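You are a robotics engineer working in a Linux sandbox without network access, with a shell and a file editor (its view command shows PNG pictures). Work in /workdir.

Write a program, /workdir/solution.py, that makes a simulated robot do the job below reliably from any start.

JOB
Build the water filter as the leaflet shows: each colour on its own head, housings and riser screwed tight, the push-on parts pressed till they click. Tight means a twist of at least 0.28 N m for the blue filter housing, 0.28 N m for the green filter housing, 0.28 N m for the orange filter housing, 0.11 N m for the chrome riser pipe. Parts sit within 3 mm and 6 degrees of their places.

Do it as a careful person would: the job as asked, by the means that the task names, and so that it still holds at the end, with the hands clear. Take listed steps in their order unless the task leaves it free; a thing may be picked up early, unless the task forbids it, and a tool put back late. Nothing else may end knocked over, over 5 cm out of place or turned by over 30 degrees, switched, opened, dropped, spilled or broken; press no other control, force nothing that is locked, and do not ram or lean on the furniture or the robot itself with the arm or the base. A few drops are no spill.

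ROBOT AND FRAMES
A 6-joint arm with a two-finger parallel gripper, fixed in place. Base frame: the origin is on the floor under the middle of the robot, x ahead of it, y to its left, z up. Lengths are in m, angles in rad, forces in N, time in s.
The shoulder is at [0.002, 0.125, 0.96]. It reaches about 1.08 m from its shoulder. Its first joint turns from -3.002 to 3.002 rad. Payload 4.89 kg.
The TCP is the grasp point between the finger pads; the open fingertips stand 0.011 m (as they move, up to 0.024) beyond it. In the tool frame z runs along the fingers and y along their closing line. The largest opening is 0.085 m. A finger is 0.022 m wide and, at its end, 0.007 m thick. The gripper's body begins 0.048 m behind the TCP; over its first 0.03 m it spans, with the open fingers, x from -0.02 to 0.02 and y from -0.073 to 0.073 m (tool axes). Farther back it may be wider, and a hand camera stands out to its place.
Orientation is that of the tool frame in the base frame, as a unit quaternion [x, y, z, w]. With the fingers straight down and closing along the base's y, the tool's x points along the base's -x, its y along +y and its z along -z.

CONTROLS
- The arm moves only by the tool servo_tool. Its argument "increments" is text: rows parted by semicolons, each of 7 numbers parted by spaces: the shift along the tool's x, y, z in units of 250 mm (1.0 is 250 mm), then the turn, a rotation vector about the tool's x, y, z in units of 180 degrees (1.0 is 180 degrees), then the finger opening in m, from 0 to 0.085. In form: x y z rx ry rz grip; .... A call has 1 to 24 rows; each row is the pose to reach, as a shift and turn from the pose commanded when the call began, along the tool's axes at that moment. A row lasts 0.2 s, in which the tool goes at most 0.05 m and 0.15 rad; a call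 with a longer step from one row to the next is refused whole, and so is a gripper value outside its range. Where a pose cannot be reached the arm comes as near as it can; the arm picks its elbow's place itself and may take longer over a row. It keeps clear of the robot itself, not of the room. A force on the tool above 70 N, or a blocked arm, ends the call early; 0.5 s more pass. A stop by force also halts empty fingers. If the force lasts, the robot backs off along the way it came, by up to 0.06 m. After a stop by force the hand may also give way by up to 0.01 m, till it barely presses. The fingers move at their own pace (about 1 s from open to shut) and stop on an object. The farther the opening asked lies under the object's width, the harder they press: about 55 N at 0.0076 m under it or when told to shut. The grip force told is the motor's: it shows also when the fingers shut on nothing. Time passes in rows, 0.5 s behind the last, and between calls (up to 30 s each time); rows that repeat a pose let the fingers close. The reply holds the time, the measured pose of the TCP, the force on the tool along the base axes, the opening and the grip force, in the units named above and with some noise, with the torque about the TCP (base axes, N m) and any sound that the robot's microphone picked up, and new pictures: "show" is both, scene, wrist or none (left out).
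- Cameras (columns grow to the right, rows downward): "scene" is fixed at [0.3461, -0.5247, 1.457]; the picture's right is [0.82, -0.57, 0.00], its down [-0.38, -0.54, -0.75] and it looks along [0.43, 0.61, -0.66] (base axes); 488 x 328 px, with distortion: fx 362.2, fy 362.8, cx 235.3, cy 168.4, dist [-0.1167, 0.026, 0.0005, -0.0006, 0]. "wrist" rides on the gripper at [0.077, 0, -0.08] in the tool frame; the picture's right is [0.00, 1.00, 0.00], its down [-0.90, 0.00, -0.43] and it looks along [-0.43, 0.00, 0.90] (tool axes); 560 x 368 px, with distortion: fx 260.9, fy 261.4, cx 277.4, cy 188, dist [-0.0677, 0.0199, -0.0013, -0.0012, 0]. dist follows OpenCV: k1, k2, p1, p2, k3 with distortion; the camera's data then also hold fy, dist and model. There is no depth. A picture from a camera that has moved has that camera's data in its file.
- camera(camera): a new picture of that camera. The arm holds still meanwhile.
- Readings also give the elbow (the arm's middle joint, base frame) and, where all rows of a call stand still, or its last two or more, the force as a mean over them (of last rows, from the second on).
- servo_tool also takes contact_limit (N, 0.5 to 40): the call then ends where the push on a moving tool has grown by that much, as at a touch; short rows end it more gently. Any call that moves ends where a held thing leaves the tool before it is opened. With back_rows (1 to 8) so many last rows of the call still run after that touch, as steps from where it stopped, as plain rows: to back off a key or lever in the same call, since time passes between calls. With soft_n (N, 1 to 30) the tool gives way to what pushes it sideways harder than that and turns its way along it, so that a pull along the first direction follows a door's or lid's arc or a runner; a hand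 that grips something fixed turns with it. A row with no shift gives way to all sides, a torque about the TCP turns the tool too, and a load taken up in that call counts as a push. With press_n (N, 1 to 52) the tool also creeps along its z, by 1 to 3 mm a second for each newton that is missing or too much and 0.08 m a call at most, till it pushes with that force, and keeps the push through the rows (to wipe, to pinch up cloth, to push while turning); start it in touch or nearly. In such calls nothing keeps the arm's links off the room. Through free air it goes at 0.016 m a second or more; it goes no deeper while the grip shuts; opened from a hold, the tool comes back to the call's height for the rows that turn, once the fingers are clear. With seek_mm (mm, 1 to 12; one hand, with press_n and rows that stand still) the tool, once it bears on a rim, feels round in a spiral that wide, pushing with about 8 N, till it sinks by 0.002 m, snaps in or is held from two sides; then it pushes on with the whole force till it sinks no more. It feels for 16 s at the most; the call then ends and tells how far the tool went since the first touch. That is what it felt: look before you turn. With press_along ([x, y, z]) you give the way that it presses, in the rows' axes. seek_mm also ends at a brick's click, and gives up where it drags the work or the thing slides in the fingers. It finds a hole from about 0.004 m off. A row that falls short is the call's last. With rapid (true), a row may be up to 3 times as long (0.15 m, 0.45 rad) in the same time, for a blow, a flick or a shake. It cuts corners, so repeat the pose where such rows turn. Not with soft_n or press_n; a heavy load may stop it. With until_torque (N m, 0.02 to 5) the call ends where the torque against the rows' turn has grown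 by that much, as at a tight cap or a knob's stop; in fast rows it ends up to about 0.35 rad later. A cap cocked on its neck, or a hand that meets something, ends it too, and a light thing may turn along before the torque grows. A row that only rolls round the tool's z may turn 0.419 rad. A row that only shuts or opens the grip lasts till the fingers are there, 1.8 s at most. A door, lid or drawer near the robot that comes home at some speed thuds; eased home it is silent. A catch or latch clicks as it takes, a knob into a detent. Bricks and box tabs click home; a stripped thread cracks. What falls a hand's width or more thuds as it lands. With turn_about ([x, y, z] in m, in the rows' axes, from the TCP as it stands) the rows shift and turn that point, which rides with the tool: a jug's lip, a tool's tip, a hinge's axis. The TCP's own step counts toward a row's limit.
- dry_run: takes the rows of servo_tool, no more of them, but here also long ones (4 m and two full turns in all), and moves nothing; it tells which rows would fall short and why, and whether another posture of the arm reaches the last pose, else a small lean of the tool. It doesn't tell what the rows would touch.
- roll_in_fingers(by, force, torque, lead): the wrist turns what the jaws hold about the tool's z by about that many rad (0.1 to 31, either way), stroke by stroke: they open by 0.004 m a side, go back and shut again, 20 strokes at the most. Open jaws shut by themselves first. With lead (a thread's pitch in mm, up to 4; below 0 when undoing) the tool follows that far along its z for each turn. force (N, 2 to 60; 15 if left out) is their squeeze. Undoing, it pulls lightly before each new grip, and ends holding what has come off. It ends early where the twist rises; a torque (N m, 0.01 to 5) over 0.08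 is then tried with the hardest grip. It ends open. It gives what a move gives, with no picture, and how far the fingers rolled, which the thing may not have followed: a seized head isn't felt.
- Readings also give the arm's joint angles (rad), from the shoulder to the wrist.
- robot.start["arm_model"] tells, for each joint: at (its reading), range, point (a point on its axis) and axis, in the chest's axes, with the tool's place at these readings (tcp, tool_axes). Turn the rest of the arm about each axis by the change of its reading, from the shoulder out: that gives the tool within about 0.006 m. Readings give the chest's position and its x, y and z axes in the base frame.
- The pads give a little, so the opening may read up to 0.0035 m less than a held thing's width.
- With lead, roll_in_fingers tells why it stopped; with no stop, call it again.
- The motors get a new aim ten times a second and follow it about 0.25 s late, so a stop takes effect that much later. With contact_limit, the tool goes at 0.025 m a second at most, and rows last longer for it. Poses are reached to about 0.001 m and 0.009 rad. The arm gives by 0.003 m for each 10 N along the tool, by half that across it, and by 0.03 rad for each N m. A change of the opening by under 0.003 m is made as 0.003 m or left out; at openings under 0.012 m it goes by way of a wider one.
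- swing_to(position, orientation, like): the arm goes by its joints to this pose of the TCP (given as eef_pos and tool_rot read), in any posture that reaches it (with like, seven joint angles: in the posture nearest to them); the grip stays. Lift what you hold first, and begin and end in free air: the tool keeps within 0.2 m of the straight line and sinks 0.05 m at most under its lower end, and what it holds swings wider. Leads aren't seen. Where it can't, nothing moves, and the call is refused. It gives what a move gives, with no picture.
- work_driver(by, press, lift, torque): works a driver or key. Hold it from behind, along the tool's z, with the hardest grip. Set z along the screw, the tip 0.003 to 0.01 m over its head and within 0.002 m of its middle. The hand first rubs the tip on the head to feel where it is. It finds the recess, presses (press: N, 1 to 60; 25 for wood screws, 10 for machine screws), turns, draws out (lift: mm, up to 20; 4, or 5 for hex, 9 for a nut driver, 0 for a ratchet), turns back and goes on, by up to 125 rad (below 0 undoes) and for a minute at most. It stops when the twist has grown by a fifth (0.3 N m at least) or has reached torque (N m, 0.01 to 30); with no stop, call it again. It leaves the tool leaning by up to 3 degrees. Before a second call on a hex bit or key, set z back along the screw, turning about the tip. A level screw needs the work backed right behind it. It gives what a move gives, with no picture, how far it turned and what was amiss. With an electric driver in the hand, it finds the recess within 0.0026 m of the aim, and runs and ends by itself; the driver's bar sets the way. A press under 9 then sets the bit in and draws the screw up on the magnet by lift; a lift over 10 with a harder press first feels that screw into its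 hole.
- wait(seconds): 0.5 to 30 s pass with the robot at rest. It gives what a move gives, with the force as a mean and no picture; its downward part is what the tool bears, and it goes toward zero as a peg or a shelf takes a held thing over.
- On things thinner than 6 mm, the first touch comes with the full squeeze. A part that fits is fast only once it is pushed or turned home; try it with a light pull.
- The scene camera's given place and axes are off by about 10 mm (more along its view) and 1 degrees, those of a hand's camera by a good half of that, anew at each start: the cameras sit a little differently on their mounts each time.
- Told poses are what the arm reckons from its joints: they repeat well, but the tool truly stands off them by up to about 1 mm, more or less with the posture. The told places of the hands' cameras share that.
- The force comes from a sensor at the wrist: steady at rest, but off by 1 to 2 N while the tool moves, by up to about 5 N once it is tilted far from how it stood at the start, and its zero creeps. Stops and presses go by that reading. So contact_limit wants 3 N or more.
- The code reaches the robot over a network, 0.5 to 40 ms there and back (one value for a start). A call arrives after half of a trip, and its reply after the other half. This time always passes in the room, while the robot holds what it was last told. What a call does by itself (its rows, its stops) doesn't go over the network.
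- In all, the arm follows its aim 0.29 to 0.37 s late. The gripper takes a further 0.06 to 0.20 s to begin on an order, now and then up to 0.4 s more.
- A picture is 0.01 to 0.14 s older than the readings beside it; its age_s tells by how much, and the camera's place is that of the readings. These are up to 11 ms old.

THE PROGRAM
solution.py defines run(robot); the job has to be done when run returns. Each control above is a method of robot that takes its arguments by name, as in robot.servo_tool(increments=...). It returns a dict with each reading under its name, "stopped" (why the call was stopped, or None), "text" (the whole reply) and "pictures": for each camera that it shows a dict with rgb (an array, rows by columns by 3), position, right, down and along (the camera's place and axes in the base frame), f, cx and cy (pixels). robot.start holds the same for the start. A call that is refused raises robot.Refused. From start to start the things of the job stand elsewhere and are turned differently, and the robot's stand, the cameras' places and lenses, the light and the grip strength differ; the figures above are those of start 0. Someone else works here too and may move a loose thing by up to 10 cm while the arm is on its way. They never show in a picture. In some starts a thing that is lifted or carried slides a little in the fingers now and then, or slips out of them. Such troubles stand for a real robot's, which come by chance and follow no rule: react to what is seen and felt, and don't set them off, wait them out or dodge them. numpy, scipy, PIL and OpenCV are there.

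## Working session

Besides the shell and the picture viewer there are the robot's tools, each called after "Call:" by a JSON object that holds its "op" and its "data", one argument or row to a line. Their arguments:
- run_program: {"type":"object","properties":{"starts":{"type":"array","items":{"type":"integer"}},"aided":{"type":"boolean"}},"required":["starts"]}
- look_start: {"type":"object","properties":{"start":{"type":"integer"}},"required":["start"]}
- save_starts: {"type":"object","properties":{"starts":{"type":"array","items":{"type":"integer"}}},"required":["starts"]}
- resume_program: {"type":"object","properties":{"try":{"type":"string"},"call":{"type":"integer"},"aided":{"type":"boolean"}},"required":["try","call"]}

Start 0 reads:
clock: 0.0
eef_pos: [0.4781, 0.3418, 1.0595]
tool_rot: [0.0, 1.0, 0.0, 0.0]
force: [0.0, 0.0, 0.0]
moment: [0.0, 0.0, 0.0]
opening: 0.0852
finger_force: 0.1
joint angles: [0.435, 0.094, 0.0, 1.686, 1.78, 1.571, 0.435]
elbow: [0.093, 0.0229, 1.383]
chest position: [-0.0, -0.0, 0.96]
chest axes: [[1.0, -0.0002, 0.0], [0.0002, 1.0, 0.0], [0.0, 0.0, 1.0]]
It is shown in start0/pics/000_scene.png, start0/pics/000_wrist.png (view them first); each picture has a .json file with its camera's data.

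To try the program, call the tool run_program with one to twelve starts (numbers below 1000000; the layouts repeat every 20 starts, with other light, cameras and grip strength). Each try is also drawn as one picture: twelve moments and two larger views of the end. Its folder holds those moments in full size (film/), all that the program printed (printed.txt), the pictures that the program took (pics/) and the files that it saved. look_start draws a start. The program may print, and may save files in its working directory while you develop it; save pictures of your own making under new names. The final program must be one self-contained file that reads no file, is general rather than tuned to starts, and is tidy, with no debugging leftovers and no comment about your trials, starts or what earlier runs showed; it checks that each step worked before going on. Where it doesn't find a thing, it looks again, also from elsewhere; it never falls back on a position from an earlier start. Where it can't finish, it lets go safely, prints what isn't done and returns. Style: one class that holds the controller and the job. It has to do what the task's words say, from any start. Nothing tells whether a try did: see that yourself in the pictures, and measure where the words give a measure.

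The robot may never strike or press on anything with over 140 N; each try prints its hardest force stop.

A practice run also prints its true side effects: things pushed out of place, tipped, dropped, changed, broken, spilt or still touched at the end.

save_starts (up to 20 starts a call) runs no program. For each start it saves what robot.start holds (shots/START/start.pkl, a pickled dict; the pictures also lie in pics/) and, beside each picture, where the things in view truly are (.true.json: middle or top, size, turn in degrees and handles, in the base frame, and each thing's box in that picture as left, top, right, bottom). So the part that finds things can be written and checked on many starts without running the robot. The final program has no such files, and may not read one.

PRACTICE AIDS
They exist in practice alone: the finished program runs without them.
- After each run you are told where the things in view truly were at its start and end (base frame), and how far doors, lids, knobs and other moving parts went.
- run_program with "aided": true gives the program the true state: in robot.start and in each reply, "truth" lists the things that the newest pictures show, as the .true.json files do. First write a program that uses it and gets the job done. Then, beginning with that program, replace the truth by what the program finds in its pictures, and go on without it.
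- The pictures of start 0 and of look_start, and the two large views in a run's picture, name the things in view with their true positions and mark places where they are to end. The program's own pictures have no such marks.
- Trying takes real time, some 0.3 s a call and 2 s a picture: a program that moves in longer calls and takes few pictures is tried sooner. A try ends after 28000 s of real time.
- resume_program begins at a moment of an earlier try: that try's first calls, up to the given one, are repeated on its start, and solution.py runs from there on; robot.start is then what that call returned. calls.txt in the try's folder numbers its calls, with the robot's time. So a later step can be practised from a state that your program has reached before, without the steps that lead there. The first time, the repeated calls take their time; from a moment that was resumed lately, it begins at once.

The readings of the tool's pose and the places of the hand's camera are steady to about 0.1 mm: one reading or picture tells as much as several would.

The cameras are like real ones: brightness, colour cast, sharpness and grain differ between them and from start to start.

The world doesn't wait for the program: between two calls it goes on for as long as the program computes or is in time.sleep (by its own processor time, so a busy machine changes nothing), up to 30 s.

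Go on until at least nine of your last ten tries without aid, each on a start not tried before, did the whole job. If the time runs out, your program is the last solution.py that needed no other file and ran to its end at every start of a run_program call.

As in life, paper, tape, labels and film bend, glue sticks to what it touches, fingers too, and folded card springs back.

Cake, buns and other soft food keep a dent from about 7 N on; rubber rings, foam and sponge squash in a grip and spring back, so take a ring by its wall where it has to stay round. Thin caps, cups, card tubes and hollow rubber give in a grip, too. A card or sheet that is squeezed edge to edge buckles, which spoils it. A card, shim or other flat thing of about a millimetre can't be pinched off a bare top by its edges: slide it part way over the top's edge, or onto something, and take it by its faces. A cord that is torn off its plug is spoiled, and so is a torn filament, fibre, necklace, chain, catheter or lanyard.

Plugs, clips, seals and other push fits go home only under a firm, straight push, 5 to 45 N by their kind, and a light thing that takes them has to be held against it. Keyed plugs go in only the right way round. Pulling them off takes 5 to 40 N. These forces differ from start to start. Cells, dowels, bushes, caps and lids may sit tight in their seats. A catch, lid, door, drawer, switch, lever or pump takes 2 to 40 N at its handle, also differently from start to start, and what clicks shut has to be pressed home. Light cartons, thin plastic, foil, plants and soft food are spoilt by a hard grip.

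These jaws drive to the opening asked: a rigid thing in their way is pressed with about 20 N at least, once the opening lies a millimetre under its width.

```bash
cd /workdir; ls -laR . | head -50; cat start0/pics/*.json; nproc; free -g; python3 -c "import cv2, scipy, numpy; print(cv2.__version__, scipy.__version__, numpy.__version__)"; pip list 2>/dev/null
```

```text
.:
total 16
drwxr-xr-x  4 agent agent 4096 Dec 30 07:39 .
drwxr-xr-x 22 root  root  4096 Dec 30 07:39 ..
drwxr-xr-x  2 agent agent 4096 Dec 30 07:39 pics
drwxr-xr-x  3 agent agent 4096 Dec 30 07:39 start0

./pics:
total 8
drwxr-xr-x 2 agent agent 4096 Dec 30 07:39 .
drwxr-xr-x 4 agent agent 4096 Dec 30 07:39 ..

./start0:
total 12
drwxr-xr-x 3 agent agent 4096 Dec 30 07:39 .
drwxr-xr-x 4 agent agent 4096 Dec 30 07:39 ..
drwxr-xr-x 2 agent agent 4096 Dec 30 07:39 pics

./start0/pics:
total 596
drwxr-xr-x 2 agent agent   4096 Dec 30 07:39 .
drwxr-xr-x 3 agent agent   4096 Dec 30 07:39 ..
-rw-r--r-- 1 agent agent    275 Jan  1  1970 000_scene.json
-rw-r--r-- 1 agent agent 251716 Jan  1  1970 000_scene.png
-rw-r--r-- 1 agent agent    276 Jan  1  1970 000_wrist.json
-rw-r--r-- 1 agent agent 339022 Jan  1  1970 000_wrist.png
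{"position": [0.3461, -0.5247, 1.457], "right": [0.8197, -0.5728, 0.0], "down": [-0.3787, -0.5419, -0.7503], "along": [0.4298, 0.615, -0.6611], "f": 362.2, "cx": 235.3, "cy": 168.4, "fy": 362.8, "dist": [-0.1167, 0.026, 0.0005, -0.0006, 0], "model": "radial", "age_s": 0.074}{"position": [0.4025, 0.3419, 1.1396], "right": [-0.0001, 1.0, 0.0014], "down": [0.9027, -0.0004, 0.4302], "along": [0.4302, 0.0013, -0.9027], "f": 260.9, "cx": 277.4, "cy": 188.0, "fy": 261.4, "dist": [-0.0677, 0.0199, -0.0013, -0.0012, 0], "model": "radial", "age_s": 0.032}2
               total        used        free      shared  buff/cache   available
Mem:               3           0           3           0           0           3
Swap:              0           0           0
4.12.0 1.16.1 2.3.5
```

View /workdir/start0/pics/000_scene.png

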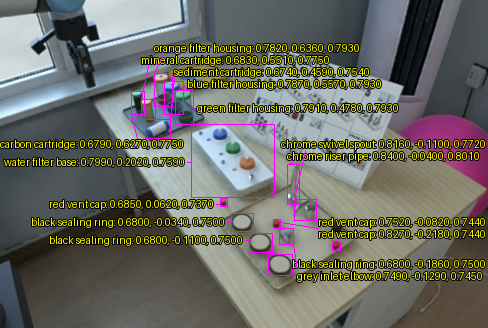

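View /workdir/start0/pics/000_wrist.png

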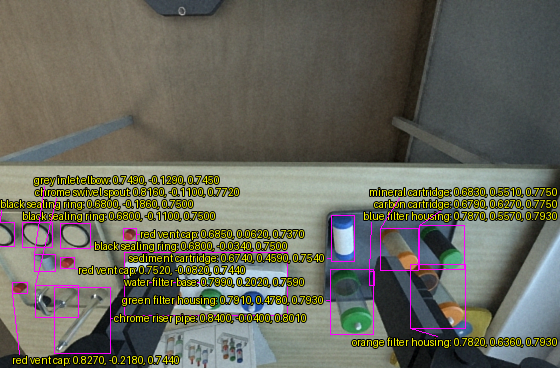

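Call:
{"op": "save_starts", "data": {
  "starts": [0,1,2,3,4,5,6,7,8,9,10,11,12,13,14,15,16,17,18,19]
}}

```text
shots/0: start.pkl, pics/000_scene.true.json, pics/000_wrist.true.json
shots/1: start.pkl, pics/000_scene.true.json, pics/000_wrist.true.json
shots/2: start.pkl, pics/000_scene.true.json, pics/000_wrist.true.json
shots/3: start.pkl, pics/000_scene.true.json, pics/000_wrist.true.json
shots/4: start.pkl, pics/000_scene.true.json, pics/000_wrist.true.json
shots/5: start.pkl, pics/000_scene.true.json, pics/000_wrist.true.json
shots/6: start.pkl, pics/000_scene.true.json, pics/000_wrist.true.json
shots/7: start.pkl, pics/000_scene.true.json, pics/000_wrist.true.json
shots/8: start.pkl, pics/000_scene.true.json, pics/000_wrist.true.json
shots/9: start.pkl, pics/000_scene.true.json, pics/000_wrist.true.json
shots/10: start.pkl, pics/000_scene.true.json, pics/000_wrist.true.json
shots/11: start.pkl, pics/000_scene.true.json, pics/000_wrist.true.json
shots/12: start.pkl, pics/000_scene.true.json, pics/000_wrist.true.json
shots/13: start.pkl, pics/000_scene.true.json, pics/000_wrist.true.json
shots/14: start.pkl, pics/000_scene.true.json, pics/000_wrist.true.json
shots/15: start.pkl, pics/000_scene.true.json, pics/000_wrist.true.json
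shots/16: start.pkl, pics/000_scene.true.json, pics/000_wrist.true.json
shots/17: start.pkl, pics/000_scene.true.json, pics/000_wrist.true.json
shots/18: start.pkl, pics/000_scene.true.json, pics/000_wrist.true.json
shots/19: start.pkl, pics/000_scene.true.json, pics/000_wrist.true.json
```

```bash
cd /workdir; ls -R shots/0; cat shots/0/pics/000_scene.true.json; echo; python3 -c "
import pickle
s=pickle.load(open('shots/0/start.pkl','rb'))
for k,v in s.items():
    if k!='pictures': print(k,':',v)
for k,v in s['pictures'].items():
    print(k,{a:(b if a!='rgb' else b.shape) for a,b in v.items()})
"
mkdir -p v; python3 -c "
import cv2
for n in ['scene','wrist']:
    im=cv2.imread(f'shots/0/pics/000_{n}.png')
    cv2.imwrite(f'v/s0_{n}.png',cv2.resize(im,None,fx=3,fy=3,interpolation=cv2.INTER_CUBIC))
"
```

```text
shots/0:
pics
start.pkl

shots/0/pics:
000_scene.json
000_scene.png
000_scene.true.json
000_wrist.json
000_wrist.png
000_wrist.true.json
{"time_s": 0.0, "things": [{"name": "water filter base", "centre": [0.799, 0.202, 0.759], "size": [0.31, 0.12, 0.059], "yaw": -94.0, "tilt": 0, "foot_top_z": [0.73, 0.789], "box": [191, 124, 274, 197]}, {"name": "black sealing ring", "centre": [0.68, -0.034, 0.75], "size": [0.054, 0.054, 0.004], "yaw": -90.0, "tilt": 0, "foot_top_z": [0.748, 0.752], "box": [231, 213, 253, 231]}, {"name": "black sealing ring", "centre": [0.68, -0.11, 0.75], "size": [0.054, 0.054, 0.004], "yaw": -90.0, "tilt": 0, "foot_top_z": [0.748, 0.752], "box": [249, 233, 272, 252]}, {"name": "black sealing ring", "centre": [0.68, -0.186, 0.75], "size": [0.054, 0.054, 0.004], "yaw": -90.0, "tilt": 0, "foot_top_z": [0.748, 0.752], "box": [268, 254, 292, 275]}, {"name": "sediment cartridge", "centre": [0.674, 0.459, 0.754], "size": [0.035, 0.035, 0.078], "yaw":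 100.0, "tilt": 90, "foot_top_z": [0.731, 0.777], "box": [145, 119, 170, 138]}, {"name": "blue filter housing", "centre": [0.787, 0.557, 0.793], "size": [0.055, 0.055, 0.113], "yaw": -87.0, "tilt": 0, "foot_top_z": [0.736, 0.849], "box": [164, 81, 183, 114]}, {"name": "red vent cap", "centre": [0.685, 0.062, 0.737], "size": [0.018, 0.018, 0.015], "yaw": -149.0, "tilt": 0, "foot_top_z": [0.73, 0.745], "box": [220, 198, 227, 206]}, {"name": "carbon cartridge", "centre": [0.679, 0.627, 0.775], "size": [0.035, 0.035, 0.078], "yaw": -87.0, "tilt": 0, "foot_top_z": [0.736, 0.814], "box": [131, 91, 144, 114]}, {"name": "green filter housing", "centre": [0.791, 0.478, 0.793], "size": [0.055, 0.055, 0.113], "yaw": -87.0, "tilt": 0, "foot_top_z": [0.736, 0.849], "box": [175, 90, 193, 124]}, {"name": "red vent cap", "centre": [0.752, -0.082, 0.744], "size": [0.018, 0.018, 0.015], "yaw": -90.0, "tilt": 0, "foot_top_z": [0.736, 0.751], "box": [273, 219, 280, 228]}, {"name": "mineral cartridge", "centre": [0.683, 0.551, 0.775], "size": [0.035, 0.035, 0.078], "yaw": -87.0, "tilt": 0, "foot_top_z": [0.736, 0.814], "box": [141, 99, 155, 123]}, {"name": "orange filter housing", "centre": [0.782, 0.636, 0.793], "size": [0.055, 0.055, 0.113], "yaw": -87.0, "tilt": 0, "foot_top_z": [0.736, 0.849], "box": [154, 73, 172, 106]}, {"name": "red vent cap", "centre": [0.827, -0.218, 0.744], "size": [0.018, 0.018, 0.015], "yaw": 8.0, "tilt": 0, "foot_top_z": [0.736, 0.751], "box": [332, 241, 340, 250]}, {"name": "chrome riser pipe", "centre": [0.84, -0.04, 0.801], "size": [0.026, 0.026, 0.13], "yaw": -90.0, "tilt": 0, "foot_top_z": [0.736, 0.866], "box": [287, 164, 299, 204]}, {"name": "chrome swivel spout", "centre": [0.816, -0.11, 0.772], "size": [0.025, 0.072, 0.072], "yaw": -90.0, "tilt": 0, "foot_top_z":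 [0.736, 0.808], "box": [294, 199, 316, 220]}, {"name": "grey inlet elbow", "centre": [0.749, -0.129, 0.745], "size": [0.019, 0.034, 0.03], "yaw": -98.0, "tilt": 90, "foot_top_z": [0.733, 0.757], "box": [279, 228, 293, 244]}]}
stopped : None
text : clock: 0.0
eef_pos: [0.4781, 0.3418, 1.0595]
tool_rot: [0.0, 1.0, 0.0, 0.0]
force: [0.0, 0.0, 0.0]
moment: [0.0, 0.0, 0.0]
opening: 0.0852
finger_force: 0.1
joint angles: [0.435, 0.094, 0.0, 1.686, 1.78, 1.571, 0.435]
elbow: [0.093, 0.0229, 1.383]
chest position: [-0.0, -0.0, 0.96]
chest axes: [[1.0, -0.0002, 0.0], [0.0002, 1.0, 0.0], [0.0, 0.0, 1.0]]
clock : 0.0
eef_pos : [0.4781, 0.3418, 1.0595]
tool_rot : [0.0, 1.0, 0.0, 0.0]
force : [0.0, 0.0, 0.0]
moment : [0.0, 0.0, 0.0]
opening : 0.0852
finger_force : 0.1
joint angles : [0.435, 0.094, 0.0, 1.686, 1.78, 1.571, 0.435]
elbow : [0.093, 0.0229, 1.383]
chest position : [-0.0, -0.0, 0.96]
chest axes : [[1.0, -0.0002, 0.0], [0.0002, 1.0, 0.0], [0.0, 0.0, 1.0]]
arm_model : {'at': [0.43441, 0.09407, 0.0, 1.68581, 1.77936, 1.5701, 0.43459], 'range': [[-2.96706, 2.96706], [-1.65806, 1.95477], [0.0, 0.0], [0.03491, 2.86234], [-1.15192, 4.76475], [-2.96706, 2.96706], [-3.05433, 3.05433]], 'point': [[0.06, 0.0, 0.0], [0.0019, 0.1252, 0.0], [0.0019, 0.1252, 0.0], [0.0933, 0.0232, 0.4231], [0.4411, 0.1846, 0.3417], [0.3877, 0.2998, 0.3417], [0.4783, 0.3419, 0.2417]], 'axis': [[0.0, 0.0, 1.0], [-0.4209, 0.9071, 0.0], [0.0, 0.0, 0.0], [-0.4209, 0.9071, 0.0], [0.4209, -0.9071, 0.0], [-0.9071, -0.4209, 0.0005], [-0.0007, 0.0004, -1.0]], 'slides': [False, False, False, False, False, False, False], 'tcp': [0.4782, 0.3419, 0.0996], 'tool_axes': [[-1.0, 0.0001, 0.0007], [0.0001, 1.0, 0.0004], [-0.0007, 0.0004, -1.0]]}
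scene {'position': array([ 0.3461, -0.5247,  1.457 ]), 'right': array([ 0.8197, -0.5728,  0.    ]), 'down': array([-0.3787, -0.5419, -0.7503]), 'along': array([ 0.4298,  0.615 , -0.6611]), 'f': 362.2, 'cx': 235.3, 'cy': 168.4, 'fy': 362.8, 'dist': array([-0.1167,  0.026 ,  0.0005, -0.0006,  0.    ]), 'model': 'radial', 'age_s': 0.074, 'rgb': (328, 488, 3)}
wrist {'position': array([0.4025, 0.3419, 1.1396]), 'right': array([-1.0e-04,  1.0e+00,  1.4e-03]), 'down': array([ 9.027e-01, -4.000e-04,  4.302e-01]), 'along': array([ 0.4302,  0.0013, -0.9027]), 'f': 260.9, 'cx': 277.4, 'cy': 188.0, 'fy': 261.4, 'dist': array([-0.0677,  0.0199, -0.0013, -0.0012,  0.    ]), 'model': 'radial', 'age_s': 0.032, 'rgb': (368, 560, 3)}
```

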